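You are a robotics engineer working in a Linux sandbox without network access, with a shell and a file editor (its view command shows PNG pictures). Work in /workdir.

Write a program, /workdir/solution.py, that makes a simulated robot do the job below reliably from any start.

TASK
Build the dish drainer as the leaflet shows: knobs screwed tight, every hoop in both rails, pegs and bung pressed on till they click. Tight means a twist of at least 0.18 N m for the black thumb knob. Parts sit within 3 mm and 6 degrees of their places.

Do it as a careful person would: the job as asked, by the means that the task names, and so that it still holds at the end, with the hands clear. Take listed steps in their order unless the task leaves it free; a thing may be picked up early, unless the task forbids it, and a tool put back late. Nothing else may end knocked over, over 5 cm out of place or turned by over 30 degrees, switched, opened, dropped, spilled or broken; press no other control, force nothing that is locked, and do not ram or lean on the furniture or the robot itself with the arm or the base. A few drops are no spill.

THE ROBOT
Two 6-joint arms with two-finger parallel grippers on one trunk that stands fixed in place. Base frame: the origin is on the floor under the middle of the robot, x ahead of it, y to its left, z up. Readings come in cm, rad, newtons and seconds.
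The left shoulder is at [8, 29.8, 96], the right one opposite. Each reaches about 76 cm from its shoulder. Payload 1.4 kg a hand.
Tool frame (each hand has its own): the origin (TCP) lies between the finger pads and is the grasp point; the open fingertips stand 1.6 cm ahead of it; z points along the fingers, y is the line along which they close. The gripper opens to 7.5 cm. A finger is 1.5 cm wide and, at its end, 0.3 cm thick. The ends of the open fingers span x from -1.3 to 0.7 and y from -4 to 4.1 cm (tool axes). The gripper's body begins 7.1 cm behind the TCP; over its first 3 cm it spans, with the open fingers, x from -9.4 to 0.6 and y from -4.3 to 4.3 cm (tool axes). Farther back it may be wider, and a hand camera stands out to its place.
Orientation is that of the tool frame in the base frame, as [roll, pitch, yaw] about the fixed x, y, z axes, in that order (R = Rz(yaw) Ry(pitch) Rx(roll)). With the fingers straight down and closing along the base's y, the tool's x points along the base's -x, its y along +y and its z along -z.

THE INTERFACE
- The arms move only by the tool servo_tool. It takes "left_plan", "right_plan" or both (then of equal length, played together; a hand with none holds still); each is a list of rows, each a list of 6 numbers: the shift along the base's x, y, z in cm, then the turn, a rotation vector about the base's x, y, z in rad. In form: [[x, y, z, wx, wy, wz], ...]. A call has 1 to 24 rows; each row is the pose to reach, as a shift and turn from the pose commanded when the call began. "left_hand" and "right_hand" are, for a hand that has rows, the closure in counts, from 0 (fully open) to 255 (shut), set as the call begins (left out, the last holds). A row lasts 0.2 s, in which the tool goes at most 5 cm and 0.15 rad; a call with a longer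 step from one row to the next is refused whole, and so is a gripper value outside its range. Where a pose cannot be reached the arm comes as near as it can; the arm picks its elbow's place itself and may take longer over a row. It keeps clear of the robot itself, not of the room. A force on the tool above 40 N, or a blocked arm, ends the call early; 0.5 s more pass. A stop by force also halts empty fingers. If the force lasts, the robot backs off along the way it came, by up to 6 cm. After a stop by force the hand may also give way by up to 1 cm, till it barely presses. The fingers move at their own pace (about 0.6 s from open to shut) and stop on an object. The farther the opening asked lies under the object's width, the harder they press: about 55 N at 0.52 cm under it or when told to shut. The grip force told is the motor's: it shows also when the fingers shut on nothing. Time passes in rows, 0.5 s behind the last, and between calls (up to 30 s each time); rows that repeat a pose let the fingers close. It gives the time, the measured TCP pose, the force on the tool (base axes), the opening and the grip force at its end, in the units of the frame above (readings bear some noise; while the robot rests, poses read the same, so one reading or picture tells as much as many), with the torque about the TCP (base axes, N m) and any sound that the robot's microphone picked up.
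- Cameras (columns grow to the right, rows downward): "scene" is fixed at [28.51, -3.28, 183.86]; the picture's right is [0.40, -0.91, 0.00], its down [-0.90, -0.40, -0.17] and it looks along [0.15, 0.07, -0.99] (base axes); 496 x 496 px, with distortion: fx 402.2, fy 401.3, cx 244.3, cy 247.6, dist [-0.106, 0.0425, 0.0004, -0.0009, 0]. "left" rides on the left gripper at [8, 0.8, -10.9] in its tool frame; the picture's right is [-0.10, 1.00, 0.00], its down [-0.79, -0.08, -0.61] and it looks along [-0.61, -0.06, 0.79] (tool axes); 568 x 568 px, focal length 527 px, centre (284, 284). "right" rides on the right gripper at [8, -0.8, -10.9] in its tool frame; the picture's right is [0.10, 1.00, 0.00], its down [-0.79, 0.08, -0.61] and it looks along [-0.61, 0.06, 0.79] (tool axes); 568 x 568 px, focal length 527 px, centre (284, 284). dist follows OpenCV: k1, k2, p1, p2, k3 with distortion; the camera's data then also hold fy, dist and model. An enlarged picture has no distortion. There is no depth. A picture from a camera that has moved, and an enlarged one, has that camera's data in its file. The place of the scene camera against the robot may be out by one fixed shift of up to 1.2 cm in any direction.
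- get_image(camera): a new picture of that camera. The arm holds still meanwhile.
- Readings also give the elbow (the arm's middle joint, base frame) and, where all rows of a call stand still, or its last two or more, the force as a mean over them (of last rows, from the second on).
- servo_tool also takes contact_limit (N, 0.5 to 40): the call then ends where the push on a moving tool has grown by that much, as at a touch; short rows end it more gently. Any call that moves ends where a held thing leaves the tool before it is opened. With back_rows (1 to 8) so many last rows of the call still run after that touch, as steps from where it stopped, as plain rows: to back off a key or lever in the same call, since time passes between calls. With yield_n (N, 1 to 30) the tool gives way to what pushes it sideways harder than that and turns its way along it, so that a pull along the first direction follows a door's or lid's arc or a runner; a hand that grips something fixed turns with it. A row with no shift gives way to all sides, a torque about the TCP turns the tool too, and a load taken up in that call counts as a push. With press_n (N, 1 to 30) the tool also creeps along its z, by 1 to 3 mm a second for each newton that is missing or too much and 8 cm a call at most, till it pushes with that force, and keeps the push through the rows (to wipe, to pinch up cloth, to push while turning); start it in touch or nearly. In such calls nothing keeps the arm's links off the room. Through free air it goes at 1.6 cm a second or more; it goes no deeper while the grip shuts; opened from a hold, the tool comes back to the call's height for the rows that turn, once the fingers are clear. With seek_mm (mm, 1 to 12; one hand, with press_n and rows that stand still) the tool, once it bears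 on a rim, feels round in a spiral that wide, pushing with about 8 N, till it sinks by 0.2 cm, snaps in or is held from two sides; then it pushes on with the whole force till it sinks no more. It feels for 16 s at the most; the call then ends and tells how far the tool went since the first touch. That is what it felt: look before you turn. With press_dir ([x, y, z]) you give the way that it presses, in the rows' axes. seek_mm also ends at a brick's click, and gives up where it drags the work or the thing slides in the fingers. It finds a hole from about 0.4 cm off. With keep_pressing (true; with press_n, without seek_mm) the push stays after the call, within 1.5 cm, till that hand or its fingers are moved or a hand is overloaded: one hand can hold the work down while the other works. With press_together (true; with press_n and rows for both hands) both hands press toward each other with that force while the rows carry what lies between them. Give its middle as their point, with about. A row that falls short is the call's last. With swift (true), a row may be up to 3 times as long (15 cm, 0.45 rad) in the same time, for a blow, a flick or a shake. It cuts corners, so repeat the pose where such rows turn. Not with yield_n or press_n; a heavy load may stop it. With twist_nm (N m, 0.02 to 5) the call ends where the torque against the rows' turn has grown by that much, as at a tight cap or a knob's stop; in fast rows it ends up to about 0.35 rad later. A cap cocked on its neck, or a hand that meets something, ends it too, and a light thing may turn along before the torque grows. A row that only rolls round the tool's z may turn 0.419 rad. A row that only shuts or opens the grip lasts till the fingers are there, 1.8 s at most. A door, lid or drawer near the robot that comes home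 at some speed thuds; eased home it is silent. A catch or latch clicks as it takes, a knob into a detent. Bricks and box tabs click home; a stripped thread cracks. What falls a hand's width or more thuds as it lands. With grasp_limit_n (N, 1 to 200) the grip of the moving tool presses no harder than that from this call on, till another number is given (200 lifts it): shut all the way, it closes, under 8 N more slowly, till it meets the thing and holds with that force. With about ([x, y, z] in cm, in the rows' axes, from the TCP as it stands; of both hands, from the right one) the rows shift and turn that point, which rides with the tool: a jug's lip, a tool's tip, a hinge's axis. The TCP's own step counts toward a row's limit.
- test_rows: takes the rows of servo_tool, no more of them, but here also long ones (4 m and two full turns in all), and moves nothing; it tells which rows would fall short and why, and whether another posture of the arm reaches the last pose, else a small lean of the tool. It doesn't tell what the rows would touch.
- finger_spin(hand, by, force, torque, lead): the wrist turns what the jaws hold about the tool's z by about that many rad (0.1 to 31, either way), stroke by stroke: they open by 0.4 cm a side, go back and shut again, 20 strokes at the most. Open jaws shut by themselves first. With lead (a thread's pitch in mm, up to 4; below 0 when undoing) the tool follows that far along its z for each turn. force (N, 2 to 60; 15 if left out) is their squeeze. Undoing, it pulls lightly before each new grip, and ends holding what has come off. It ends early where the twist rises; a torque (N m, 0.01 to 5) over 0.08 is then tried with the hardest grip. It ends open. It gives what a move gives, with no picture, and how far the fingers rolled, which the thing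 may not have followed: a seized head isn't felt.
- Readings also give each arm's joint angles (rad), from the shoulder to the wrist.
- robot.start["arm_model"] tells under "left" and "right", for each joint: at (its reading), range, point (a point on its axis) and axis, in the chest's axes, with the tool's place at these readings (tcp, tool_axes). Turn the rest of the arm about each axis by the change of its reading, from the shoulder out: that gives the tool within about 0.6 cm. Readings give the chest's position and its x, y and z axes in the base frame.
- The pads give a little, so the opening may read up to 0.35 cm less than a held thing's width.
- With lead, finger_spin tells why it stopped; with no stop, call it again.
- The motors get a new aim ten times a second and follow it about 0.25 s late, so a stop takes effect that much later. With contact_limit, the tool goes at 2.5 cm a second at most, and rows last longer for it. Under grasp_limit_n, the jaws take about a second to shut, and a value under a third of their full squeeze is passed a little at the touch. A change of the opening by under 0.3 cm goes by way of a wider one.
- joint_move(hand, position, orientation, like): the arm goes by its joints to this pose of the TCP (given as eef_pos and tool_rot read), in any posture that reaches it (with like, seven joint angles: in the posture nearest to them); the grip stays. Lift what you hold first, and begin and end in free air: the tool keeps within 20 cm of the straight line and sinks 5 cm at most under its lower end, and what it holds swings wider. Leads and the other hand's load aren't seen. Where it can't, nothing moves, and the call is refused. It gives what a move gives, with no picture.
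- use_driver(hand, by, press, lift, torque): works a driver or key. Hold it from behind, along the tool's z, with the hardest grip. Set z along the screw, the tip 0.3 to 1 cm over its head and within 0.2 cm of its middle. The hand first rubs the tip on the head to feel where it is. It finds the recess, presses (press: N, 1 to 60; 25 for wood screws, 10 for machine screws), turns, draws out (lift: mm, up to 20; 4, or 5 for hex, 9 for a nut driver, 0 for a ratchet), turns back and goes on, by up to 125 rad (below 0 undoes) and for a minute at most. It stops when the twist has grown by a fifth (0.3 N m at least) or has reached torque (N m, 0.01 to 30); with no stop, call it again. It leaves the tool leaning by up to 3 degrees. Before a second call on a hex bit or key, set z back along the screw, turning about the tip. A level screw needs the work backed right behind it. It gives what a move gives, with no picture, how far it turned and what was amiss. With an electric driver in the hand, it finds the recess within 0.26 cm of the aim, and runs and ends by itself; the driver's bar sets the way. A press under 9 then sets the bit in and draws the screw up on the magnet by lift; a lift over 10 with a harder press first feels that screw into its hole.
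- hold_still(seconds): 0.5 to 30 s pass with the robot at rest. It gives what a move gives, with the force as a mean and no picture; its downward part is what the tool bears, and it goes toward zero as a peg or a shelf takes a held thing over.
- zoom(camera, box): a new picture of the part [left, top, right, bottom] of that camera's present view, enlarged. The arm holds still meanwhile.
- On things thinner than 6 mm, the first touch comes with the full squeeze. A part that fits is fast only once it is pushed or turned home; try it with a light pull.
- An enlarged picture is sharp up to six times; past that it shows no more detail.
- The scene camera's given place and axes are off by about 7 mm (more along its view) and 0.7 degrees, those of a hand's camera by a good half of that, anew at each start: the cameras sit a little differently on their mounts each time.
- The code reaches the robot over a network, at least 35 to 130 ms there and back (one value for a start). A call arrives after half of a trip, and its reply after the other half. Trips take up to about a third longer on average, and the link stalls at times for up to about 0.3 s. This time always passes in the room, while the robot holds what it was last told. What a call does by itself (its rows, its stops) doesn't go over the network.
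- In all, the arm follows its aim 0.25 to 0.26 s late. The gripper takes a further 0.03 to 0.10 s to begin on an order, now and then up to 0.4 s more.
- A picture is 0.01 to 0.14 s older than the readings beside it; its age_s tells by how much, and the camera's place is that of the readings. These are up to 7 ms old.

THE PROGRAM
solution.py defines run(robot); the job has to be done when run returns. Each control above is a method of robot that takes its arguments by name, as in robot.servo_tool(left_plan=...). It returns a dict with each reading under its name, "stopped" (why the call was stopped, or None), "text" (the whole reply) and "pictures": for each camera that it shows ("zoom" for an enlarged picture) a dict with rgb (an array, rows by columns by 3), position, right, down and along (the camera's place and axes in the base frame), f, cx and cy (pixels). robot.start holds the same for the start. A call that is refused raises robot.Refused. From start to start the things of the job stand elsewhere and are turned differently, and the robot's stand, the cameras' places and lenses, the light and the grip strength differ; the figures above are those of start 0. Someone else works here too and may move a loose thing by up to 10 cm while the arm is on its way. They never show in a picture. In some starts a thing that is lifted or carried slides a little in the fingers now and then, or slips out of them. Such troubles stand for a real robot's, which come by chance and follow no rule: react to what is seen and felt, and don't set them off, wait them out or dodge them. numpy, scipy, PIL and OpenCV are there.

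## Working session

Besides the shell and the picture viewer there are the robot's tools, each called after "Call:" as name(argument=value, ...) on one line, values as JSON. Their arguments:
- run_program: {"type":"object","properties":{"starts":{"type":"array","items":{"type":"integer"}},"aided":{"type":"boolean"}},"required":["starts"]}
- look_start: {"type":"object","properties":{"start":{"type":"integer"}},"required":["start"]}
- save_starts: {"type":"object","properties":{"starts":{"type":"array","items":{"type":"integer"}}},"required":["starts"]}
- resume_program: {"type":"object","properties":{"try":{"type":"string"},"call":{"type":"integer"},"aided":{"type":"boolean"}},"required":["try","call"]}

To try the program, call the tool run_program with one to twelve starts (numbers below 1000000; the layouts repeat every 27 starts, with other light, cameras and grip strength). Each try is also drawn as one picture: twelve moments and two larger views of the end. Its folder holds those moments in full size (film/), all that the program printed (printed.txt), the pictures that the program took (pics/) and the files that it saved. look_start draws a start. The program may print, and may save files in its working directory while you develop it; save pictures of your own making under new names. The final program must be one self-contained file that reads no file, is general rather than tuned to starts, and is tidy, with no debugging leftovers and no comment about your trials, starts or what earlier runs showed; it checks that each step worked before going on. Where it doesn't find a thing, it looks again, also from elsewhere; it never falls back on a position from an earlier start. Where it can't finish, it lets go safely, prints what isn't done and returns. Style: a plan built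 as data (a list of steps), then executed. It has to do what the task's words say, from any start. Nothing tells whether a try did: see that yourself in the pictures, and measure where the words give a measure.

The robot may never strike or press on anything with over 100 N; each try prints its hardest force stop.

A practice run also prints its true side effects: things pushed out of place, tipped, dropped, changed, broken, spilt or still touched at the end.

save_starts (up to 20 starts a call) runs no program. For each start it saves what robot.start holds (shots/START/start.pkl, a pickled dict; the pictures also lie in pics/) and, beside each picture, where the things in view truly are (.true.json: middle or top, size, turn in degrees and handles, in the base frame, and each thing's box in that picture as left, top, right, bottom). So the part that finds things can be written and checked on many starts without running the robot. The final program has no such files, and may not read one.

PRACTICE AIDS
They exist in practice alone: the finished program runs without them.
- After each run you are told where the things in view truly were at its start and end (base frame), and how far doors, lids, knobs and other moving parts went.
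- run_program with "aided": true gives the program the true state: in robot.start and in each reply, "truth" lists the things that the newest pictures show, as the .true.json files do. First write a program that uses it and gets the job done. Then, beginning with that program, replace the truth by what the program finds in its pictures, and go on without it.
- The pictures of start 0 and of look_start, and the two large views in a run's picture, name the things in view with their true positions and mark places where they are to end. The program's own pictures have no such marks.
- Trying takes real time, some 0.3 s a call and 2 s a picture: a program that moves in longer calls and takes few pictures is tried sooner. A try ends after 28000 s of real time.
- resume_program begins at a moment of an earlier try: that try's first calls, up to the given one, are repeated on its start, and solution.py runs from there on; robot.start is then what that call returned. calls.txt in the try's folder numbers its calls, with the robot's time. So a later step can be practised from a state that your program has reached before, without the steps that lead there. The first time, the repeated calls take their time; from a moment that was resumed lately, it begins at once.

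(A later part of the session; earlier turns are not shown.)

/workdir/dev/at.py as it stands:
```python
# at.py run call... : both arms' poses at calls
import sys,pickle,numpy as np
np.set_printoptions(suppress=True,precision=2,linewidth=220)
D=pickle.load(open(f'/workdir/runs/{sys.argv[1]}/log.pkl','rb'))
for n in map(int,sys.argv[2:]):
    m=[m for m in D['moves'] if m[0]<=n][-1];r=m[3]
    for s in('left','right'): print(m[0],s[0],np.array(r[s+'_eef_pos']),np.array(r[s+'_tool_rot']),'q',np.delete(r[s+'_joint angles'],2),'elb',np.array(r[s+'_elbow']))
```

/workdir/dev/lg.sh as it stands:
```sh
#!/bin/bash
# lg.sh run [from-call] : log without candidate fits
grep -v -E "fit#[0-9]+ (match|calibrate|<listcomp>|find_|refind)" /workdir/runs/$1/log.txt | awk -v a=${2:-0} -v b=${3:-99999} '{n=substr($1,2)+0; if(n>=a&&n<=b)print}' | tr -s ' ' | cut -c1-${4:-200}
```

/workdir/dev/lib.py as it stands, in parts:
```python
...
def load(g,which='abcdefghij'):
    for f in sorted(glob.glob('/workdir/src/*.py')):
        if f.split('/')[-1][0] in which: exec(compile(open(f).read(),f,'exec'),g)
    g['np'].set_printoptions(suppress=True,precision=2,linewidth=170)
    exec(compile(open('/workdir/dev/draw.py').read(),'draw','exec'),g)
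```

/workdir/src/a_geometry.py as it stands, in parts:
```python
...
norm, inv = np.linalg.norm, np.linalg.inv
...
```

View /workdir/runs/028_start4/film.png

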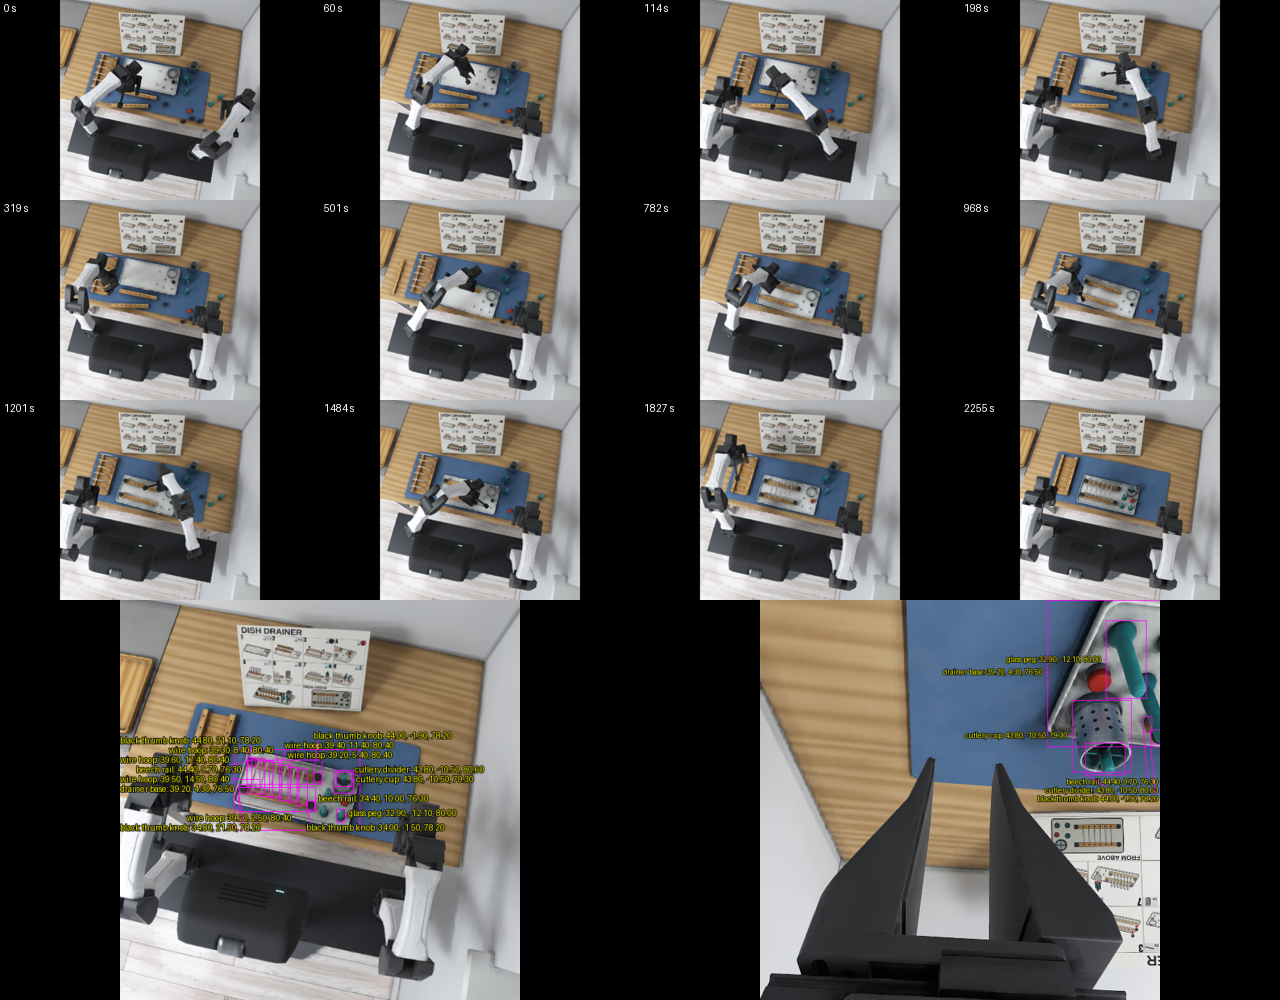

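```bash
cd /workdir; grep -n "=====\|TROUBLE" runs/028_start29/log.txt | cut -c1-120; bash dev/lg.sh 028_start29 570 660 190 | head -90
```

```text
1:[0 p-1 0s] ===== find the base and the table
16:[7 p2 7s] ===== calibrate the arms
137:[92 p26 211s] ===== find the parts
850:[124 p42 309s] ===== bring the base within reach
1256:[255 p73 611s] ===== mount rail 1
1328:[280 p80 659s] ===== mount rail 2
1511:[308 p88 718s] ===== mount knob 1
1734:[483 p121 1015s] ===== mount knob 2
1941:[585 p141 1233s] ===== mount knob 3
2578:[795 p194 1649s] ===== take the hands away
[570 p139 1202s] fit#1701 track_base Assembly s=0.62 n=74 at [45.5 -7.13 74.97] d=[ 0.18 0.07 0.1 -0.12 -0.29 -0.07]
[570 p139 1202s] fit#1702 track_base Assembly s=0.27 n=86 at [45.42 -8.53 74.82] d=[ 0.19 0.17 -0.05 -0.03 -0.08 -0.16]
[570 p139 1202s] fit#1703 track_base Assembly s=0.28 n=82 at [45.43 -8.49 74.74] d=[ 0.17 -0.29 -0.13 -0.03 -0.05 -0.2 ]
[570 p139 1202s] fit#1704 track_base Assembly s=0.64 n=74 at [45.48 -7.13 74.94] d=[ 0.19 0.57 0.07 -0.06 -0.31 -0.17]
[570 p139 1202s] fit#1705 track_base Assembly s=0.64 n=73 at [45.48 -7.12 74.91] d=[ 0.16 0.08 0.04 -0.02 -0.33 -0.19]
[570 p139 1202s] fit#1706 track_base Assembly s=0.63 n=73 at [45.48 -7.11 74.89] d=[ 0.14 -0.41 0.02 0.02 -0.35 -0.2 ]
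[570 p139 1202s] fit#1707 track_base Assembly s=0.19 n=76 at [45.48 -6.26 74.81] d=[ 0.1 -0.06 -0.06 0.03 -0.18 -0.62]
[570 p139 1202s] fit#1708 track_base Assembly s=0.14 n=101 at [45.51 -5.74 74.79] d=[ 0.11 -0.04 -0.08 0.03 -0.17 -0.67]
[570 p139 1202s] fit#1709 track_base Assembly s=0.65 n=73 at [45.49 -7.12 74.92] d=[ 0.01 0. 0. -0.02 -0.19 -0.01]
[570 p139 1202s] fit#1710 height knob s=0.56 n=56 at [41.54 10.15 77.63] d=[ 0.03 0.01 0.09 -0.07 0.24 0. ]
[570 p139 1202s] fit#1711 height knob s=0.55 n=56 at [41.54 10.15 77.64] d=[ 0.02 0. -0.44 -0.04 0.22 0. ]
[572 p139 1205s] -> 0.09
[573 p139 1211s] turn {'twist_nm': 0.15} False M [-0.21 -0.43 0.09] F [ 3.8 -4. -0.2] lag 2.0 j6 -1.222
[573 p139 1211s] REGRIP left 
[576 p140 1217s] fit#1712 track_base Assembly s=0.63 n=74 at [45.54 -7.13 74.95] d=[ 0.06 -0. 0.04 -0.06 -0.35 -0.14]
[576 p140 1217s] fit#1713 track_base Assembly s=0.26 n=87 at [45.43 -8.57 74.85] d=[ 0.04 0.06 -0.06 0.03 -0.08 -0.29]
[576 p140 1217s] fit#1714 track_base Assembly s=0.21 n=77 at [45.38 -8.2 74.86] d=[-0.05 -0.07 -0.05 -0.05 -0.1 -0.62]
[576 p140 1217s] fit#1715 track_base Assembly s=0.64 n=74 at [45.51 -7.14 74.96] d=[ 0.06 0.49 0.05 -0.04 -0.36 -0.26]
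[576 p140 1217s] fit#1716 track_base Assembly s=0.64 n=74 at [45.52 -7.13 74.93] d=[ 0.04 -0. 0.02 -0.01 -0.38 -0.27]
[576 p140 1217s] fit#1717 track_base Assembly s=0.64 n=74 at [45.52 -7.12 74.91] d=[ 0.01 -0.49 0. 0.02 -0.4 -0.27]
[576 p140 1217s] fit#1718 track_base Assembly s=0.16 n=84 at [45.43 -6.16 74.85] d=[-0.11 -0.03 -0.06 -0.01 -0.07 -1.05]
[576 p140 1217s] fit#1719 track_base Assembly s=0.14 n=109 at [45.56 -5.54 74.88] d=[-0.01 0.09 -0.03 0.02 -0.2 -0.65]
[576 p140 1217s] fit#1720 track_base Assembly s=0.66 n=74 at [45.53 -7.13 74.94] d=[ 0.01 0. 0. -0.01 -0.2 -0.01]
[576 p140 1217s] fit#1721 height knob s=0.61 n=56 at [41.63 10.17 77.57] d=[ 0.03 0.01 0.04 -0.11 0.17 0. ]
[576 p140 1217s] fit#1722 height knob s=0.59 n=56 at [41.62 10.16 77.59] d=[ 0.03 0. -0.49 -0.07 0.15 0. ]
[578 p140 1220s] -> 0.04
[579 p140 1225s] REPLY servo_tool True ['stopped in row 10 (left hand): the torque grew by the amount asked; the commanded pose is now the measured one']
[579 p140 1225s] turn {'twist_nm': 0.15} True M [-0.34 -0.08 -0.21] F [ 0.4 0.9 -0.2] lag 0.0 j6 0.679
[579 p140 1225s] TIGHTEN left 
[581 p140 1227s] turn {'rest': 2} False M [-0.44 -0.01 0.35] F [-6.7 6.7 0. ] lag 1.8 j6 0.56
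[582 p140 1228s] turn {'rest': 2} False M [-0.4 -0.1 0.47] F [-7.6 6.6 -0.3] lag 2.6 j6 0.447
[582 p140 1228s] -> True
[582 p140 1228s] LET_GO left
[585 p141 1233s] INSPECT knob@[41.6 10.15 77.53] T0 v165
[585 p141 1233s] fit#1723 track_base Assembly s=0.76 n=217 at [45.68 -7.02 74.96] d=[ 0.15 0.1 0.05 -0.2 -0.6 -0.42]
[585 p141 1233s] fit#1724 height knob s=0.71 n=50 at [41.87 10.3 77.61] d=[ 0.02 0. 0.12 -0.06 0.12 -0. ]
[585 p141 1233s] fit#1725 height knob s=0.68 n=50 at [41.85 10.3 77.65] d=[ 0.01 0. -0.39 -0.07 0.06 -0. ]
[585 p141 1233s] -> 0.12
[585 p141 1233s] CHECKPOINT 585 mount knob 2
[585 p141 1233s] ===== mount knob 3
[585 p141 1233s] EXAMINE knob@[ 43.55 -44.85 74.14] T1
[588 p142 1242s] GRASP knob@[ 43.57 -45.05 74.13] T0 move(right c=4.2 g=0.00 z0=[ 0. -0. -1.] to [ 50.25 -13.35 77.4 ] x1=[-0.07 -1. -0. ])
[599 p145 1265s] fit#1734 check_hold knob s=0.87 n=40 at [ 50.63 -13.41 81.79] d=[-0.01 0.01 0.02 0.02 0.02 -0. ]
[599 p145 1265s] fit#1735 check_hold knob s=0.90 n=40 at [ 50.64 -13.43 81.83] d=[ 0. -0.01 0.07 0.07 0.07 -0. ]
[599 p145 1265s] fit#1736 check_hold knob s=0.90 n=40 at [ 50.65 -13.44 81.84] d=[ 0.01 -0.01 0.08 -0.06 -0.06 -0. ]
[599 p145 1265s] fit#1737 track_base Assembly s=0.64 n=395 at [45.53 -6.56 74.71] d=[-0.15 0.46 -0.07 0.14 0.61 0.18]
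[599 p145 1265s] fit#1738 track_base Assembly s=0.20 n=405 at [45.4 -8.63 74.73] d=[-0.17 -0.12 -0.05 -0.08 0.39 0.28]
[599 p145 1265s] fit#1739 track_base Assembly s=0.19 n=429 at [45.47 -7.77 74.74] d=[-0.14 0.25 -0.04 0.11 0.34 0.2 ]
[599 p145 1265s] fit#1740 track_base Assembly s=0.64 n=395 at [45.53 -6.57 74.71] d=[-0.12 0.95 -0.07 0.16 0.6 0.17]
[599 p145 1265s] fit#1741 track_base Assembly s=0.64 n=395 at [45.53 -6.56 74.71] d=[-0.15 0.46 -0.07 0.14 0.61 0.19]
[599 p145 1265s] fit#1742 track_base Assembly s=0.64 n=395 at [45.53 -6.56 74.7 ] d=[-0.19 -0.04 -0.08 0.12 0.61 0.2 ]
[599 p145 1265s] fit#1743 track_base Assembly s=0.64 n=395 at [45.52 -6.56 74.7 ] d=[-0.22 -0.54 -0.08 0.1 0.62 0.21]
[599 p145 1265s] fit#1744 track_base Assembly s=0.23 n=395 at [45.58 -5.81 74.71] d=[-0.2 -0.29 -0.07 0.04 0.51 0.32]
[599 p145 1265s] fit#1745 track_base Assembly s=0.64 n=395 at [45.52 -6.56 74.7 ] d=[-0.01 0.01 -0.01 0.04 0.15 0.01]
[599 p145 1265s] sight [-0.67 0.04 4.53] hold [ 0.23 0. 0.26 -0. 0.48 0. ] F [-1.3 0.8 2.8] -0.02 
[601 p146 1268s] fit#1746 check_hold knob s=0.87 n=40 at [ 50.61 -12.96 79.32] d=[-0. -0. 0.01 0.02 0.01 -0. ]
[601 p146 1268s] fit#1747 check_hold knob s=0.95 n=37 at [ 50.59 -12.94 79.32] d=[-0.02 0.02 0.01 1.05 0.99 -0.01]
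[601 p146 1268s] fit#1748 check_hold knob s=0.96 n=37 at [ 50.56 -12.91 79.3 ] d=[-0.05 0.05 -0.02 2.08 1.96 -0.01]
[601 p146 1268s] fit#1749 track_base Assembly s=0.62 n=299 at [45.43 -6.47 74.7 ] d=[-0.13 0.1 0.06 0.18 0.69 0.09]
[601 p146 1268s] fit#1750 track_base Assembly s=0.18 n=326 at [45.35 -7.96 74.75] d=[-0.11 0.1 0.11 0.01 0.3 0.17]
[601 p146 1268s] fit#1751 track_base Assembly s=0.63 n=300 at [45.43 -6.47 74.7 ] d=[-0.06 1.09 0.06 0.2 0.69 0.08]
[601 p146 1268s] fit#1752 track_base Assembly s=0.62 n=301 at [45.43 -6.47 74.7 ] d=[-0.09 0.6 0.06 0.18 0.68 0.09]
[601 p146 1268s] fit#1753 track_base Assembly s=0.62 n=302 at [45.43 -6.47 74.7 ] d=[-0.13 0.1 0.06 0.16 0.68 0.1 ]
[601 p146 1268s] fit#1754 track_base Assembly s=0.62 n=302 at [45.43 -6.47 74.7 ] d=[-0.16 -0.4 0.06 0.14 0.68 0.11]
[601 p146 1268s] fit#1755 track_base Assembly s=0.22 n=304 at [45.49 -5.83 74.74] d=[-0.14 -0.26 0.1 0.03 0.33 0.11]
[601 p146 1268s] fit#1756 track_base Assembly s=0.20 n=308 at [45.5 -5.59 74.75] d=[-0.16 -0.52 0.11 0.02 0.33 0.19]
[601 p146 1268s] fit#1757 track_base Assembly s=0.63 n=301 at [45.42 -6.47 74.71] d=[-0.01 0.01 0. 0.07 0.17 0. ]
[601 p146 1268s] sight [-0.48 -0.27 2.08] hold [ 0.23 0. 0.25 -0. 0.46 0. ] F [-9.3 -3.8 1.6] 0.03 
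[602 p146 1270s] ready [-0.35 -0.22 1.74]
[603 p146 1272s] enter False [-0.42 -0.03 1.05] hold [ 0.23 0. 0.25 -0. 0.46 0. ] F [ 3. 2.6 10.7] 0.02 
[605 p147 1274s] fit#1758 check_hold knob s=0.83 n=40 at [ 50.43 -12.93 78.84] d=[ 0. 0. 0. 0.02 0.01 -0. ]
[605 p147 1274s] fit#1759 check_hold knob s=0.91 n=37 at [ 50.4 -12.91 78.83] d=[-0.03 0.03 -0.01 1.2 1.13 -0.01]
[605 p147 1274s] fit#1760 check_hold knob s=0.92 n=37 at [ 50.36 -12.87 78.8 ] d=[-0.07 0.07 -0.04 2.52 2.38 -0.02]
[605 p147 1274s] fit#1761 track_base Assembly s=0.61 n=291 at [45.54 -6.63 74.8 ] d=[ 0.08 -0.15 0.17 0.16 0.56 -0.15]
[605 p147 1274s] fit#1762 track_base Assembly s=0.19 n=313 at [45.47 -7.79 74.84] d=[ 0.11 0.18 0.21 0.19 0.35 -0.11]
[605 p147 1274s] fit#1763 track_base Assembly s=0.62 n=291 at [45.54 -6.63 74.8 ] d=[ 0.14 0.85 0.18 0.22 0.57 -0.19]
[605 p147 1274s] fit#1764 track_base Assembly s=0.62 n=291 at [45.54 -6.63 74.8 ] d=[ 0.11 0.35 0.18 0.21 0.57 -0.18]
[605 p147 1274s] fit#1765 track_base Assembly s=0.62 n=291 at [45.54 -6.63 74.8 ] d=[ 0.08 -0.15 0.17 0.19 0.57 -0.18]
[605 p147 1274s] fit#1766 track_base Assembly s=0.62 n=291 at [45.54 -6.63 74.8 ] d=[ 0.05 -0.65 0.17 0.18 0.57 -0.17]
[605 p147 1274s] fit#1767 track_base Assembly s=0.20 n=307 at [45.59 -5.84 74.78] d=[ 0.07 -0.36 0.15 0.35 0.56 -0.06]
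[605 p147 1274s] fit#1768 track_base Assembly s=0.16 n=301 at [45.65 -5.09 74.83] d=[ 0.09 -0.11 0.2 0.24 0.42 -0.05]
[605 p147 1274s] fit#1769 track_base Assembly s=0.62 n=291 at [45.54 -6.63 74.81] d=[-0. 0. 0.01 0.07 0.13 0. ]
[605 p147 1274s] sight [-0.16 -0.21 1.49] hold [ 0.23 0. 0.25 -0. 0.44 0. ] F [ 2. 1.4 -3.7] -0.02 
[606 p147 1276s] ready [-0.33 -0.15 1.45]
[607 p147 1278s] enter False [-0.33 -0.14 0.97] hold [ 0.23 0. 0.25 -0. 0.44 0. ] F [ 4.4 3.9 10.6] 0.01 
[609 p148 1280s] fit#1770 check_hold knob s=0.84 n=40 at [ 50.57 -13.06 78.86] d=[ 0. -0. 0. 0.01 0.01 -0. ]
[609 p148 1280s] fit#1771 check_hold knob s=0.91 n=37 at [ 50.55 -13.04 78.86] d=[-0.02 0.02 -0.01 1.08 1.01 -0.01]
[609 p148 1280s] fit#1772 check_hold knob s=0.92 n=37 at [ 50.51 -13. 78.82] d=[-0.06 0.06 -0.04 2.24 2.11 -0.02]
[609 p148 1280s] fit#1773 track_base Assembly s=0.63 n=288 at [45.59 -6.67 74.8 ] d=[ 0.03 -0.03 0.06 0.17 0.53 -0.1 ]
[609 p148 1280s] fit#1774 track_base Assembly s=0.18 n=320 at [45.5 -8.15 74.85] d=[ 0.04 -0.02 0.11 0.01 0.25 0.04]
```

```bash
cd /workdir && cat > dev/l.sh <<'EOF'
#!/bin/bash
# l.sh run from to [width]: log without any fits
grep -v "fit#" /workdir/runs/$1/log.txt | awk -v a=${2:-0} -v b=${3:-99999} '{n=substr($1,2)+0; if(n>=a&&n<=b)print}' | tr -s ' ' | sed 's/^\[\([0-9]*\) \(p[0-9]*\) [0-9]*s\]/\1 \2/; s/\[ /[/g; s/ \]/]/g; s/; the commanded pose is now the measured one//' | cut -c1-${4:-170}
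EOF
cat > dev/enters.py <<'EOF'
import sys,glob,re,collections,numpy as np
S=collections.defaultdict(list)
for f in sorted(glob.glob(f'/workdir/runs/{sys.argv[1]}_*/log.txt')):
    for l in open(f):
        if '=====' in l: part=l.split('===== ')[1].split()[1]
        if ' ready ' in l: r=np.array(re.findall(r'ready \[(.*?)\]',l)[0].split(),float).reshape(-1,3)
        if ' enter ' in l: S[part].append((np.linalg.norm(r[:,:2],axis=1).max(),'True' in l))
for p,v in S.items():
    v=np.array(v);print(p,len(v),' '.join(f"<{b}:{int(v[(v[:,0]>=a)&(v[:,0]<b),1].sum())}/{((v[:,0]>=a)&(v[:,0]<b)).sum()}" for a,b in zip([0,.1,.15,.2,.25,.3,.4],[.1,.15,.2,.25,.3,.4,9])))
EOF
python dev/enters.py 028; bash dev/l.sh 028_start29 600 720 130 | grep -v "sight"
```

```text
rail 38 <0.1:0/2 <0.15:1/2 <0.2:9/13 <0.25:6/8 <0.3:5/8 <0.4:2/4 <9:1/1
knob 99 <0.1:11/12 <0.15:12/12 <0.2:5/6 <0.25:3/12 <0.3:3/13 <0.4:0/32 <9:1/12
bung 7 <0.1:2/2 <0.15:2/2 <0.2:2/2 <0.25:0/0 <0.3:0/0 <0.4:0/1 <9:0/0
hoop 45 <0.1:1/1 <0.15:3/4 <0.2:7/11 <0.25:8/11 <0.3:9/9 <0.4:5/6 <9:3/3
cup 5 <0.1:1/1 <0.15:3/3 <0.2:1/1 <0.25:0/0 <0.3:0/0 <0.4:0/0 <9:0/0
divider 8 <0.1:0/0 <0.15:0/0 <0.2:0/0 <0.25:1/1 <0.3:0/0 <0.4:5/6 <9:0/1
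peg 46 <0.1:4/9 <0.15:6/10 <0.2:0/10 <0.25:1/8 <0.3:0/7 <0.4:1/2 <9:0/0
602 p146 ready [-0.35 -0.22 1.74]
603 p146 enter False [-0.42 -0.03 1.05] hold [0.23 0. 0.25 -0. 0.46 0.] F [3. 2.6 10.7] 0.02 
606 p147 ready [-0.33 -0.15 1.45]
607 p147 enter False [-0.33 -0.14 0.97] hold [0.23 0. 0.25 -0. 0.44 0.] F [4.4 3.9 10.6] 0.01 
610 p148 ready [-0.26 -0.22 1.44]
611 p148 enter False [-0.23 -0.13 0.95] hold [0.23 0. 0.25 -0. 0.42 0.] F [-0.6 0.3 8.] 0.01 
614 p149 ready [-0.28 -0.19 1.53]
615 p149 enter False [-0.3 -0.13 0.93] hold [0.23 0. 0.24 -0. 0.4 0.] F [4.4 2.3 9.9] 0.01 
618 p150 ready [-0.32 -0.08 1.4]
619 p150 enter False [-0.29 -0.22 0.92] hold [0.23 0. 0.24 -0. 0.38 0.] F [0.4 1.1 8.7] 0.01 
619 p150 RECOVER
620 p150 STOW right
620 p150 PUT_DOWN right [39.99 -40.49 74.08]
624 p151 LET_GO right
626 p151 CHECK_BASE
629 p152 EXAMINE knob@[40.32 -40.37 74.21] T1
631 p153 GRASP knob@[40.43 -40.24 74.09] T0 move(right c=4.2 g=0.00 z0=[0. -0. -1.] to [50.03 -12.9 77.4] x1=[-0.07 -1. -0.])
646 p157 ready [-0.26 -0.17 1.76]
647 p157 enter False [-0.28 -0.06 1.11] hold [0.13 -0.01 0.26 0. 0.37 0.] F [-1.5 0. 11.5] -0.03 
650 p158 ready [-0.4 -0.29 1.53]
651 p158 enter False [-0.35 -0.09 1.04] hold [0.12 -0.01 0.27 0. 0.38 0.] F [-1.3 0.5 11.1] -0.02 
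654 p159 ready [-0.34 -0.06 1.4]
655 p159 enter False [-0.33 -0.11 1.] hold [0.12 -0.01 0.27 0. 0.38 0.] F [-2. -0.8 10.] -0.02 
658 p160 ready [-0.41 -0.19 1.49]
659 p160 enter False [-0.41 -0.12 1.01] hold [0.12 -0.01 0.27 0. 0.39 0.] F [3.9 3.1 9.9] -0.01 
662 p161 ready [-0.26 -0.22 1.46]
663 p161 enter False [-0.27 -0.12 1.01] hold [0.12 -0.01 0.28 0. 0.39 0.] F [-0.5 -0.1 9.3] -0.04 
663 p161 RECOVER
664 p161 STOW right
664 p161 PUT_DOWN right [39.99 -40.49 74.08]
668 p162 LET_GO right
670 p162 CHECK_BASE
673 p163 EXAMINE knob@[40.46 -40.34 74.27] T1
675 p164 GRASP knob@[40.71 -40.52 74.04] T0 move(right c=4.2 g=0.00 z0=[0. -0. -1.] to [50.18 -12.81 77.4] x1=[-0.06 -1. -0.])
689 p168 ready [-0.33 -0.14 1.74]
690 p168 enter False [-0.28 -0.1 1.05] hold [0.1 0. 0.3 0. 0.16 -0.] F [2.6 1.5 11.3] -0.01 
693 p169 ready [-0.34 -0.32 1.46]
694 p169 enter False [-0.27 -0.15 0.97] hold [0.1 0. 0.29 0. 0.15 -0.] F [-2. 0. 9.7] -0.02 
697 p170 ready [-0.32 -0.16 1.48]
698 p170 enter False [-0.32 -0.14 0.98] hold [0.1 0. 0.29 0. 0.14 -0.] F [5.3 2.8 10.5] 0.0 
701 p171 ready [-0.27 -0.14 1.39]
702 p171 enter False [-0.24 0.05 0.92] hold [0.1 0. 0.29 0. 0.13 -0.] F [-7.8 -2.9 7.3] -0.03 
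705 p172 ready [-0.3 -0.22 1.43]
706 p172 enter False [-0.35 -0.14 0.96] hold [0.1 0. 0.29 0. 0.13 -0.] F [4.7 3.1 10.] -0.03 
706 p172 RECOVER
707 p172 STOW right
707 p172 PUT_DOWN right [39.99 -40.49 74.08]
711 p173 LET_GO right
713 p173 CHECK_BASE
717 p174 EXAMINE knob@[40.39 -40.39 74.19] T0
719 p175 GRASP knob@[40.42 -40.42 74.12] T0 move(right c=4.2 g=0.00 z0=[0. 0. -1.] to [50.11 -12.98 77.4] x1=[-0.07 -1. -0.])
```

```bash
cd /workdir && python dev/at.py 028_start29 602 606 | grep " r "; grep -n "knob 3" runs/028_start33/log.txt | head -2; bash dev/l.sh 028_start33 640 690 130 | grep "ready\|enter\|GRASP"; python dev/at.py 028_start33 670 | grep " r "; grep "mount peg\|mount div" runs/028_start31/log.txt | grep ====
```

```text
602 r [ 48.84 -12.31  80.82] [ 3.13  0.07 -0.81] q [ 0.46  0.85  1.29  1.03  1.51 -1.87] elb [ 25.31 -20.34 113.42]
606 r [ 48.85 -12.51  80.64] [ 3.13  0.07 -0.81] q [ 0.46  0.85  1.3   1.02  1.51 -1.87] elb [ 25.56 -20.52 113.29]
2705:[626 p159 1364s] ===== mount knob 3
3244:[851 p212 1840s] CHECKPOINT 851 mount knob 3
644 p164 ready [-0.3 -0.25 1.89]
645 p164 enter False [-0.28 -0.2 0.97] hold [0.27 0.01 0.27 -0. 0.51 -0.] F [-1.4 -1.6 6.4] -0.04 
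648 p165 ready [-0.32 -0.28 1.64]
649 p165 enter False [-0.34 -0.19 0.89] hold [0.27 0.01 0.26 -0. 0.5 0.] F [1.6 1.6 6.3] -0.05 
652 p166 ready [-0.26 -0.16 1.59]
653 p166 enter False [-0.34 -0.12 0.91] hold [0.28 0. 0.25 -0. 0.48 0.] F [5.1 3.4 6.1] -0.09 
656 p167 ready [-0.27 -0.28 1.69]
657 p167 enter False [-0.21 -0.17 0.9] hold [0.28 0. 0.24 -0. 0.46 0.] F [-0.1 -0.6 4.7] -0.02 
660 p168 ready [0.04 -0.23 1.4]
661 p168 enter False [-0.06 -0.38 0.85] hold [0.18 0.01 0.29 -0.01 -3.23 0.] F [-6.1 -4.1 5.7] 0.06 
675 p171 GRASP knob@[37.14 -35.84 74.83] T0 move(right c=4.3 g=0.00 z0=[-0. 0. -1.] to [47.16 -11.97 77.35] x1=[0. -1. -0.])
670 r [ 38.44 -34.85  81.33] [-3.13 -0.04  1.53] q [-0.3   0.45  1.98  0.73  1.53  1.31] elb [ 18.82 -33.61 120.04]
[904 p224 1845s] ===== mount divider 1
[975 p244 1984s] ===== mount peg 1
[1055 p267 2205s] ===== mount peg 2
[1082 p275 2274s] ===== mount peg 3
```

```bash
cd /workdir && bash dev/l.sh 028_start31 1010 1211 200 | grep -v "LET_GO\|CHECK_BASE\|PUT_DOWN\|SNAP\| -> " | sed 's/hold \[.*\] F/F/; s/REPLY servo_tool//' | head -70
```

```text
1011 p256 sight [0.17 -0.04 2.09] F [-6.6 -5.5 -0.4] 0.02 
1012 p256 ready [0.07 -0.07 1.95]
1013 p256  False ['the right tool went since the first touch: [0.0, 0.05, 0.0]']
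1014 p257 sight [-0.18 -0.02 1.16] F [-5.7 -4.6 8.2] 0.06 
1014 p257 enter False [-0.18 -0.02 1.16] F [-5.7 -4.6 8.2] 0.06 
1017 p258 sight [0.21 -0.06 1.97] F [-5.8 -2.8 -1.5] -0.01 
1018 p258 ready [-0.24 -0.14 1.71]
1019 p258  False ['the right tool went since the first touch: [-0.01, 0.02, 0.0]']
1020 p259 sight [-0.17 -0.04 1.13] F [-5.4 -5.1 7.9] 0.03 
1020 p259 enter False [-0.17 -0.04 1.13] F [-5.4 -5.1 7.9] 0.03 
1020 p259 RECOVER
1026 p259 STOW right
1034 p261 EXAMINE peg@[39.9 -30.19 75.06] T0
1036 p262 GRASP peg@[39.82 -30.37 75.] T0 move(right c=2.8 g=0.25 z0=[0.13 -0.01 -0.99] to [36.66 -6.09 75.69] x1=[-0.77 -0.62 -0.13])
1047 p265 sight [-0.27 0.21 4.11] F [3.3 1.9 -1.] 0.02 
1049 p266 sight [-0.06 0.21 2.19] F [-6.5 -3.5 0.] 0.01 
1050 p266 ready [-0.12 0.05 1.84]
1051 p266  True ['the right tool went since the first touch: [0.41, 0.05, -1.38]', 'heard: snap', 'stopped in row 5 (right hand): it sank and bears again, or is held from two sides']
1051 p266 enter True [0.13 -0.03 -0.15] F [-1. -0.3 4.7] 0.03 snap
1055 p267 INSPECT peg@[36.62 -6.06 77.94] T0 v291
1055 p267 CHECKPOINT 1055 mount peg 1
1055 p267 ===== mount peg 2
1055 p267 EXAMINE peg@[45.37 -20.44 74.99] T1
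1058 p268 GRASP peg@[45.35 -20.25 74.94] T0 move(right c=2.7 g=0.25 z0=[0.13 0.03 -0.99] to [31.09 -5.53 75.69] x1=[-0.36 -0.92 -0.13])
1068 p271 sight [-0.02 0.15 4.44] F [-1.1 0.9 2.3] -0.04 
1070 p272 sight [-0.14 0.11 2.03] F [-5.2 -4.3 0.4] -0.07 
1071 p272 ready [-0.19 0.17 1.83]
1072 p272  False ['the right tool went since the first touch: [-0.02, 0.04, -0.01]']
1073 p273 sight [-0.2 0.08 1.26] F [-4.1 -4.4 8.5] 0.09 
1073 p273 enter False [-0.2 0.08 1.26] F [-4.1 -4.4 8.5] 0.09 
1076 p274 sight [0.03 -0.07 1.95] F [-2. -0.8 -2.5] -0.04 
1077 p274 ready [-0.08 -0.06 1.85]
1078 p274  True ['the right tool went since the first touch: [-0.07, 0.41, -1.38]', 'heard: snap', 'stopped in row 5 (right hand): it sank and bears again, or is held from two sides']
1078 p274 enter True [0.2 0.14 -0.12] F [-1.1 -1.1 3.9] -0.01 snap
1082 p275 INSPECT peg@[31.15 -5.41 77.74] T0 v299
1082 p275 CHECKPOINT 1082 mount peg 2
1082 p275 ===== mount peg 3
1082 p275 EXAMINE peg@[46.94 -44.42 74.28] T2
1087 p277 GRASP peg@[46.51 -44.79 74.09] T0 move(right c=3.0 g=0.25 z0=[0.13 -0.01 -0.99] to [30.37 -11.02 75.69] x1=[-0.91 -0.4 -0.13])
1097 p280 sight [-0.33 0.22 4.28] F [5.1 3.8 0.6] 0.1 
1099 p281 sight [-0.06 0.04 2.27] F [-0.8 -1.2 2.6] 0.08 
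1100 p281 ready [-0.13 0.02 1.87]
1101 p281  False ['the right tool went since the first touch: [-0.02, 0.02, -0.01]']
1102 p282 sight [-0.14 0.04 1.14] F [-3.9 -2.3 10.3] 0.07 
1102 p282 enter False [-0.14 0.04 1.14] F [-3.9 -2.3 10.3] 0.07 
1105 p283 sight [0.01 0.06 1.85] F [-1.6 -0.2 -2.9] -0.01 
1106 p283 ready [-0.03 0.01 1.78]
1107 p283  False ['the right tool went since the first touch: [-0.04, 0.02, 0.0]']
1108 p284 sight [-0.15 -0.01 1.12] F [-2. -1.8 10.3] 0.08 
1108 p284 enter False [-0.15 -0.01 1.12] F [-2. -1.8 10.3] 0.08 
1111 p285 sight [0.11 0.04 1.99] F [-4.1 -2.1 -1.7] -0.01 
1112 p285 ready [-0.18 0.03 1.76]
1113 p285  False ['the right tool went since the first touch: [-0.02, 0.02, -0.01]']
1114 p286 sight [-0.15 -0.02 1.11] F [-0.9 -0.9 10.5] 0.12 
1114 p286 enter False [-0.15 -0.02 1.11] F [-0.9 -0.9 10.5] 0.12 
1117 p287 sight [-0.12 -0.02 1.87] F [-1.9 -0.2 -3.3] -0.02 
1118 p287 ready [-0.15 -0.04 1.81]
1119 p287  False ['the right tool went since the first touch: [-0.01, 0.03, -0.01]']
1120 p288 sight [-0.2 -0.04 1.13] F [-3.6 -3.7 11.] 0.09 
1120 p288 enter False [-0.2 -0.04 1.13] F [-3.6 -3.7 11.] 0.09 
1123 p289 sight [-0.07 -0.01 1.78] F [0.6 0.3 -4.2] 0.01 
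1124 p289 ready [-0.07 0. 1.75]
1125 p289  False ['the right tool went since the first touch: [0.0, 0.04, 0.0]']
1126 p290 sight [-0.19 -0.02 1.09] F [-5.1 -2.6 10.6] -0.06 
1126 p290 enter False [-0.19 -0.02 1.09] F [-5.1 -2.6 10.6] -0.06 
1126 p290 RECOVER
1129 p290 STOW right
1137 p292 EXAMINE peg@[39.87 -30.12 75.09] T0
1139 p293 GRASP peg@[39.91 -30.22 74.89] T0 move(right c=2.6 g=0.00 z0=[0. -0. -1.] to [30.34 -11.26 75.69] x1=[-0.99 0.11 -0.])
1149 p296 sight [-0.24 -0.32 4.21] F [5.5 3.8 -0.2] 0.1 
```

```bash
cd /workdir && cat > dev/seated.py <<'EOF'
import sys,glob,re,collections,numpy as np
for f in sorted(glob.glob(f'/workdir/runs/{sys.argv[1]}_*/log.txt')):
    part=''
    for l in open(f):
        if '=====' in l: part=l.split('===== ')[1].split()[1]
        if part!=sys.argv[2]: continue
        if 'GRASP' in l: g=re.findall(r'g=(\S+)',l)[0]
        if ' ready ' in l: r=re.findall(r'ready (\[.*?\])',l)[0];w='';t0=float(re.findall(r'(\d+)s\]',l)[0])
        if 'first touch' in l: w=re.findall(r'touch: (\[.*?\])',l)[0];w+=f" {float(re.findall(r'([0-9]+)s.',l)[0])-t0:.0f}s"
        if ' enter ' in l: print(f.split('/')[-2][9:],l.split()[0][1:],g,*r.split(),'->',*re.findall(r'enter (\w+ \[.*?\])',l)[0].split(),w,*re.findall(r'hold (\[.*?\])',l)[0].split())
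EOF
python dev/seated.py 028 peg; python - <<'EOF'
import pickle,glob,numpy as np
np.set_printoptions(suppress=True,precision=2,linewidth=200)
for f in sorted(glob.glob('/workdir/runs/028_*/log.pkl')):
    D=pickle.load(open(f,'rb'))
    print(f.split('/')[-2],*[(lambda q:(q.min(0)[[4,6]],q.max(0)[[4,6]]))(np.array([m[3][s+'_joint angles'] for m in D['moves']])) for s in('left','right')])
s=pickle.load(open('/workdir/shots/0/start.pkl','rb'));print(s['arm_model']['right']['range'])
EOF
```

```text
31 996 0.25 [-0.1 -0.03 1.87] -> False [-0.15 -0.09 1.16] [-0.01, 0.03, -0.01] 17s [-0.24 0.01 0.08 -0.07 -0.65 0.01]
31 1002 0.25 [-0.3 -0.1 1.61] -> False [-0.15 -0.08 1.17] [-0.01, 0.04, -0.01] 17s [-0.25 0.01 0.08 -0.07 -0.67 0.01]
31 1008 0.25 [ 0.11 -0.12 1.82] -> False [-0.1 -0.03 1.15] [-0.01, 0.04, -0.02] 18s [-0.26 0.01 0.08 -0.08 -0.72 0.01]
31 1014 0.25 [ 0.07 -0.07 1.95] -> False [-0.18 -0.02 1.16] [0.0, 0.05, 0.0] 18s [-0.28 0.01 0.09 -0.09 -0.83 0.01]
31 1020 0.25 [-0.24 -0.14 1.71] -> False [-0.17 -0.04 1.13] [-0.01, 0.02, 0.0] 17s [-0.28 0.01 0.09 -0.1 -0.85 0.01]
31 1051 0.25 [-0.12 0.05 1.84] -> True [ 0.13 -0.03 -0.15] [0.41, 0.05, -1.38] 11s [-0.22 0.01 0.06 -0.05 -0.88 0.01]
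31 1073 0.25 [-0.19 0.17 1.83] -> False [-0.2 0.08 1.26] [-0.02, 0.04, -0.01] 17s [-0.21 0.02 0.16 -0.08 -0.69 0.01]
31 1078 0.25 [-0.08 -0.06 1.85] -> True [ 0.2 0.14 -0.12] [-0.07, 0.41, -1.38] 14s [-0.22 0.02 0.16 -0.08 -0.75 0.01]
31 1102 0.25 [-0.13 0.02 1.87] -> False [-0.14 0.04 1.14] [-0.02, 0.02, -0.01] 18s [-0.09 0.01 0.17 -0.06 -0.62 0.01]
31 1108 0.25 [-0.03 0.01 1.78] -> False [-0.15 -0.01 1.12] [-0.04, 0.02, 0.0] 18s [-0.11 0. 0.17 -0.07 -0.67 0.01]
31 1114 0.25 [-0.18 0.03 1.76] -> False [-0.15 -0.02 1.11] [-0.02, 0.02, -0.01] 17s [-0.12 -0. 0.18 -0.07 -0.73 0.01]
31 1120 0.25 [-0.15 -0.04 1.81] -> False [-0.2 -0.04 1.13] [-0.01, 0.03, -0.01] 18s [-0.13 -0. 0.18 -0.07 -0.78 0.01]
31 1126 0.25 [-0.07 0. 1.75] -> False [-0.19 -0.02 1.09] [0.0, 0.04, 0.0] 18s [-0.14 -0. 0.18 -0.07 -0.83 0.01]
31 1154 0.00 [-0.11 -0.12 1.84] -> False [-0.18 -0.17 1.06] [0.0, 0.04, -0.01] 18s [-0.19 -0.01 0.11 0.04 -0.56 0. ]
31 1160 0.00 [-0.25 -0.06 1.65] -> False [-0.29 -0.03 1.01] [0.0, 0.05, 0.0] 18s [-0.23 -0. 0.11 0. -0.81 0. ]
31 1166 0.00 [-0.27 -0.04 1.57] -> False [-0.25 -0.09 1.01] [-0.01, 0.04, 0.0] 18s [-0.26 0. 0.12 -0.03 -1.03 0. ]
31 1172 0.00 [-0.23 -0.05 1.64] -> False [-0.29 -0.13 1. ] [-0.01, 0.02, 0.0] 18s [-0.3 0.01 0.13 -0.05 -1.29 0. ]
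31 1178 0.00 [-0.18 -0.06 1.66] -> False [-0.29 -0.1 0.95] [-0.01, 0.03, 0.01] 18s [-0.34 0.01 0.13 -0.06 -1.54 0. ]
31 1205 0.00 [-0.1 -0.08 1.73] -> True [ 0.09 0.05 -0.33] [0.23, 0.01, -1.39] 7s [-0.2 0.03 0.15 -0.11 -0.34 -0. ]
37 948 0.25 [-0.15 -0.19 1.89] -> False [-0.14 -0.1 1.13] [-0.01, 0.03, 0.0] 18s [ 0.22 0.02 0.09 -0.07 0.23 0.01]
37 953 0.25 [ 0.07 -0.13 1.9 ] -> True [ 0.17 -0.25 -0.25] [0.32, 0.16, -1.39] 11s [ 0.21 0.03 0.09 -0.09 0.2 0.01]
37 1101 0.25 [-0.08 -0.04 1.81] -> True [ 0.17 0.06 -0.13] [0.07, 0.14, -1.4] 5s [-0.12 0.03 0.17 -0.09 -0.4 0.01]
37 1123 0.50 [ 0.32 -0.07 1.7 ] -> True [-0.19 -0.02 -0.14] [0.02, 0.03, -0.57] 4s [-0.28 -0.02 0.23 0.04 -0.72 0.01]
4 1008 0.25 [-0.03 0.12 1.88] -> False [-0.14 0.11 1.15] [0.0, 0.02, -0.01] 18s [-0.31 0.01 -0.05 -0.01 -0.62 0. ]
4 1014 0.25 [-0.19 0. 1.68] -> False [-0.14 0.07 1.18] [0.0, 0.03, -0.01] 18s [-0.33 0.02 -0.05 -0.04 -0.69 0.01]
4 1020 0.25 [ 0.02 -0.06 1.83] -> False [-0.2 0.01 1.16] [-0.01, 0.05, -0.01] 18s [-0.34 0.02 -0.05 -0.07 -0.76 0.01]
4 1026 0.25 [-0.29 0. 1.69] -> False [-0.16 0.01 1.14] [-0.02, 0.03, -0.01] 18s [-0.35 0.03 -0.05 -0.09 -0.83 0.01]
4 1031 0.25 [0.13 0.02 1.83] -> True [ 0.16 0.06 -0.25] [0.21, 0.34, -1.37] 14s [-0.35 0.03 -0.05 -0.11 -0.86 0.01]
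4 1052 0.25 [-0.11 0.03 1.8 ] -> True [ 0.07 -0.05 -0.15] [0.19, 0.23, -1.39] 7s [-0.13 -0. 0.15 0.02 -0.46 -0. ]
4 1075 0.25 [-0.03 0.1 1.87] -> False [-0.14 0.04 1.14] [0.01, 0.03, -0.01] 18s [-0.29 0.01 0.06 -0.01 -0.57 0. ]
4 1080 0.25 [-0.03 0.04 1.68] -> True [ 0.12 -0.14 -0.3 ] [0.34, -0.14, -1.38] 17s [-0.29 0.02 0.06 -0.03 -0.57 0. ]
40 1066 0.25 [-0.05 0. 1.92] -> False [-0.17 0.02 1.23] [0.02, 0.03, -0.01] 18s [-0.24 -0. 0.11 0.04 -0.61 -0. ]
40 1071 0.25 [-0.16 -0.12 1.72] -> True [ 0.11 -0.05 -0.18] [0.28, 0.34, -1.38] 14s [-0.25 0. 0.11 0.02 -0.67 -0. ]
40 1109 0.25 [-0.11 0.14 1.91] -> False [-0.18 0.12 1.23] [0.0, 0.03, 0.0] 18s [-0.28 -0. 0.05 0.04 -0.79 -0. ]
40 1114 0.25 [-0.03 0.01 1.8 ] -> True [ 0.21 0.06 -0.2 ] [0.17, 0.23, -1.38] 6s [-0.29 0. 0.06 0.03 -0.86 -0. ]
40 1152 0.00 [-0.14 0.17 1.82] -> False [-0.23 0.16 1.13] [0.0, 0.04, 0.0] 18s [-0.08 0.02 0.04 -0.23 -0. -0. ]
40 1158 0.00 [-0.27 0.1 1.63] -> False [-0.27 0.07 1.1 ] [0.0, 0.02, 0.0] 18s [-0.1 0.02 0.05 -0.21 -0.12 -0. ]
40 1164 0.00 [-0.21 0.09 1.67] -> False [-0.33 0.06 1.11] [0.0, 0.03, 0.0] 17s [-0.12 0.02 0.05 -0.19 -0.24 -0. ]
40 1170 0.00 [-0.23 0.08 1.65] -> False [-0.13 0.11 1.08] [0.02, 0.03, 0.0] 18s [-0.15 0.01 0.05 -0.16 -0.41 -0. ]
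40 1176 0.00 [-0.15 -0.02 1.56] -> False [-0.16 -0.05 1.07] [-0.01, 0.05, 0.01] 18s [-0.17 0.01 0.06 -0.15 -0.58 -0. ]
40 1204 0.00 [-0.19 0.03 1.88] -> False [-0.29 -0.01 1.15] [0.01, 0.04, 0.0] 18s [-0.23 -0.01 0.13 0.04 -0.61 -0. ]
40 1210 0.00 [-0.15 0.02 1.6 ] -> False [-0.3 0.08 1.1 ] [-0.01, 0.03, 0.0] 18s [-0.28 0. 0.14 -0. -0.89 -0. ]
40 1216 0.00 [-0.25 0.05 1.71] -> False [-0.29 0.11 1.12] [-0.02, 0.03, 0.0] 18s [-0.31 0.01 0.15 -0.02 -1.13 -0. ]
40 1222 0.00 [-0.24 -0.02 1.61] -> False [-0.29 0.04 1.13] [0.01, 0.05, 0.0] 17s [-0.36 0.01 0.16 -0.04 -1.42 -0. ]
40 1228 0.00 [-0.18 0.12 1.6 ] -> False [-0.23 0.08 1.09] [-0.01, 0.04, 0.0] 18s [-0.4 0.01 0.16 -0.05 -1.73 -0. ]
40 1255 0.00 [-0.06 0.04 1.86] -> True [ 0.08 0.08 -0.27] [-0.01, -0.01, -0.57] 4s [-0.1 -0.02 0.1 0.07 -0.45 0. ]
028_start28 (array([ 0.36, -1.96]), array([1.46, 1.85])) (array([ 0.24, -1.21]), array([1.45, 1.8 ]))
028_start29 (array([ 0.21, -1.92]), array([1.36, 1.94])) (array([-0.06, -1.88]), array([1.39, 1.97]))
028_start30 (array([ 0.39, -1.95]), array([1.47, 1.9 ])) (array([-0.55, -1.67]), array([1.49, 1.8 ]))
028_start31 (array([ 0.44, -1.86]), array([1.43, 1.91])) (array([-0.48, -1.96]), array([1.48, 1.88]))
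028_start33 (array([-0.32, -1.89]), array([1.35, 1.96])) (array([ 0.17, -1.83]), array([1.48, 1.65]))
028_start34 (array([ 0.41, -1.8 ]), array([1.46, 1.85])) (array([ 0.23, -1.88]), array([1.36, 1.81]))
028_start35 (array([ 0.28, -1.84]), array([1.45, 1.93])) (array([-0.23, -2.04]), array([1.47, 1.83]))
028_start37 (array([ 0.15, -1.9 ]), array([1.35, 2.  ])) (array([-0.88, -1.85]), array([1.46, 1.9 ]))
028_start38 (array([ 0.5, -1.8]), array([1.41, 1.94])) (array([-0.58, -1.89]), array([1.41, 1.7 ]))
028_start4 (array([ 0.38, -1.89]), array([1.45, 1.91])) (array([-0.65, -2.03]), array([1.39, 1.86]))
028_start40 (array([ 0.27, -1.87]), array([1.37, 1.89])) (array([-1.02, -2.  ]), array([1.37, 1.88]))
028_start43 (array([ 0.36, -1.9 ]), array([1.49, 1.94])) (array([ 0.22, -1.97]), array([1.45, 1.97]))
[[-2.58309, 3.01942], [-1.53589, 2.05949], [0.0, 0.0], [0.03491, 3.05433], [-1.53589, 1.53589], [0.03491, 3.10669], [-2.05949, 2.05949]]
```

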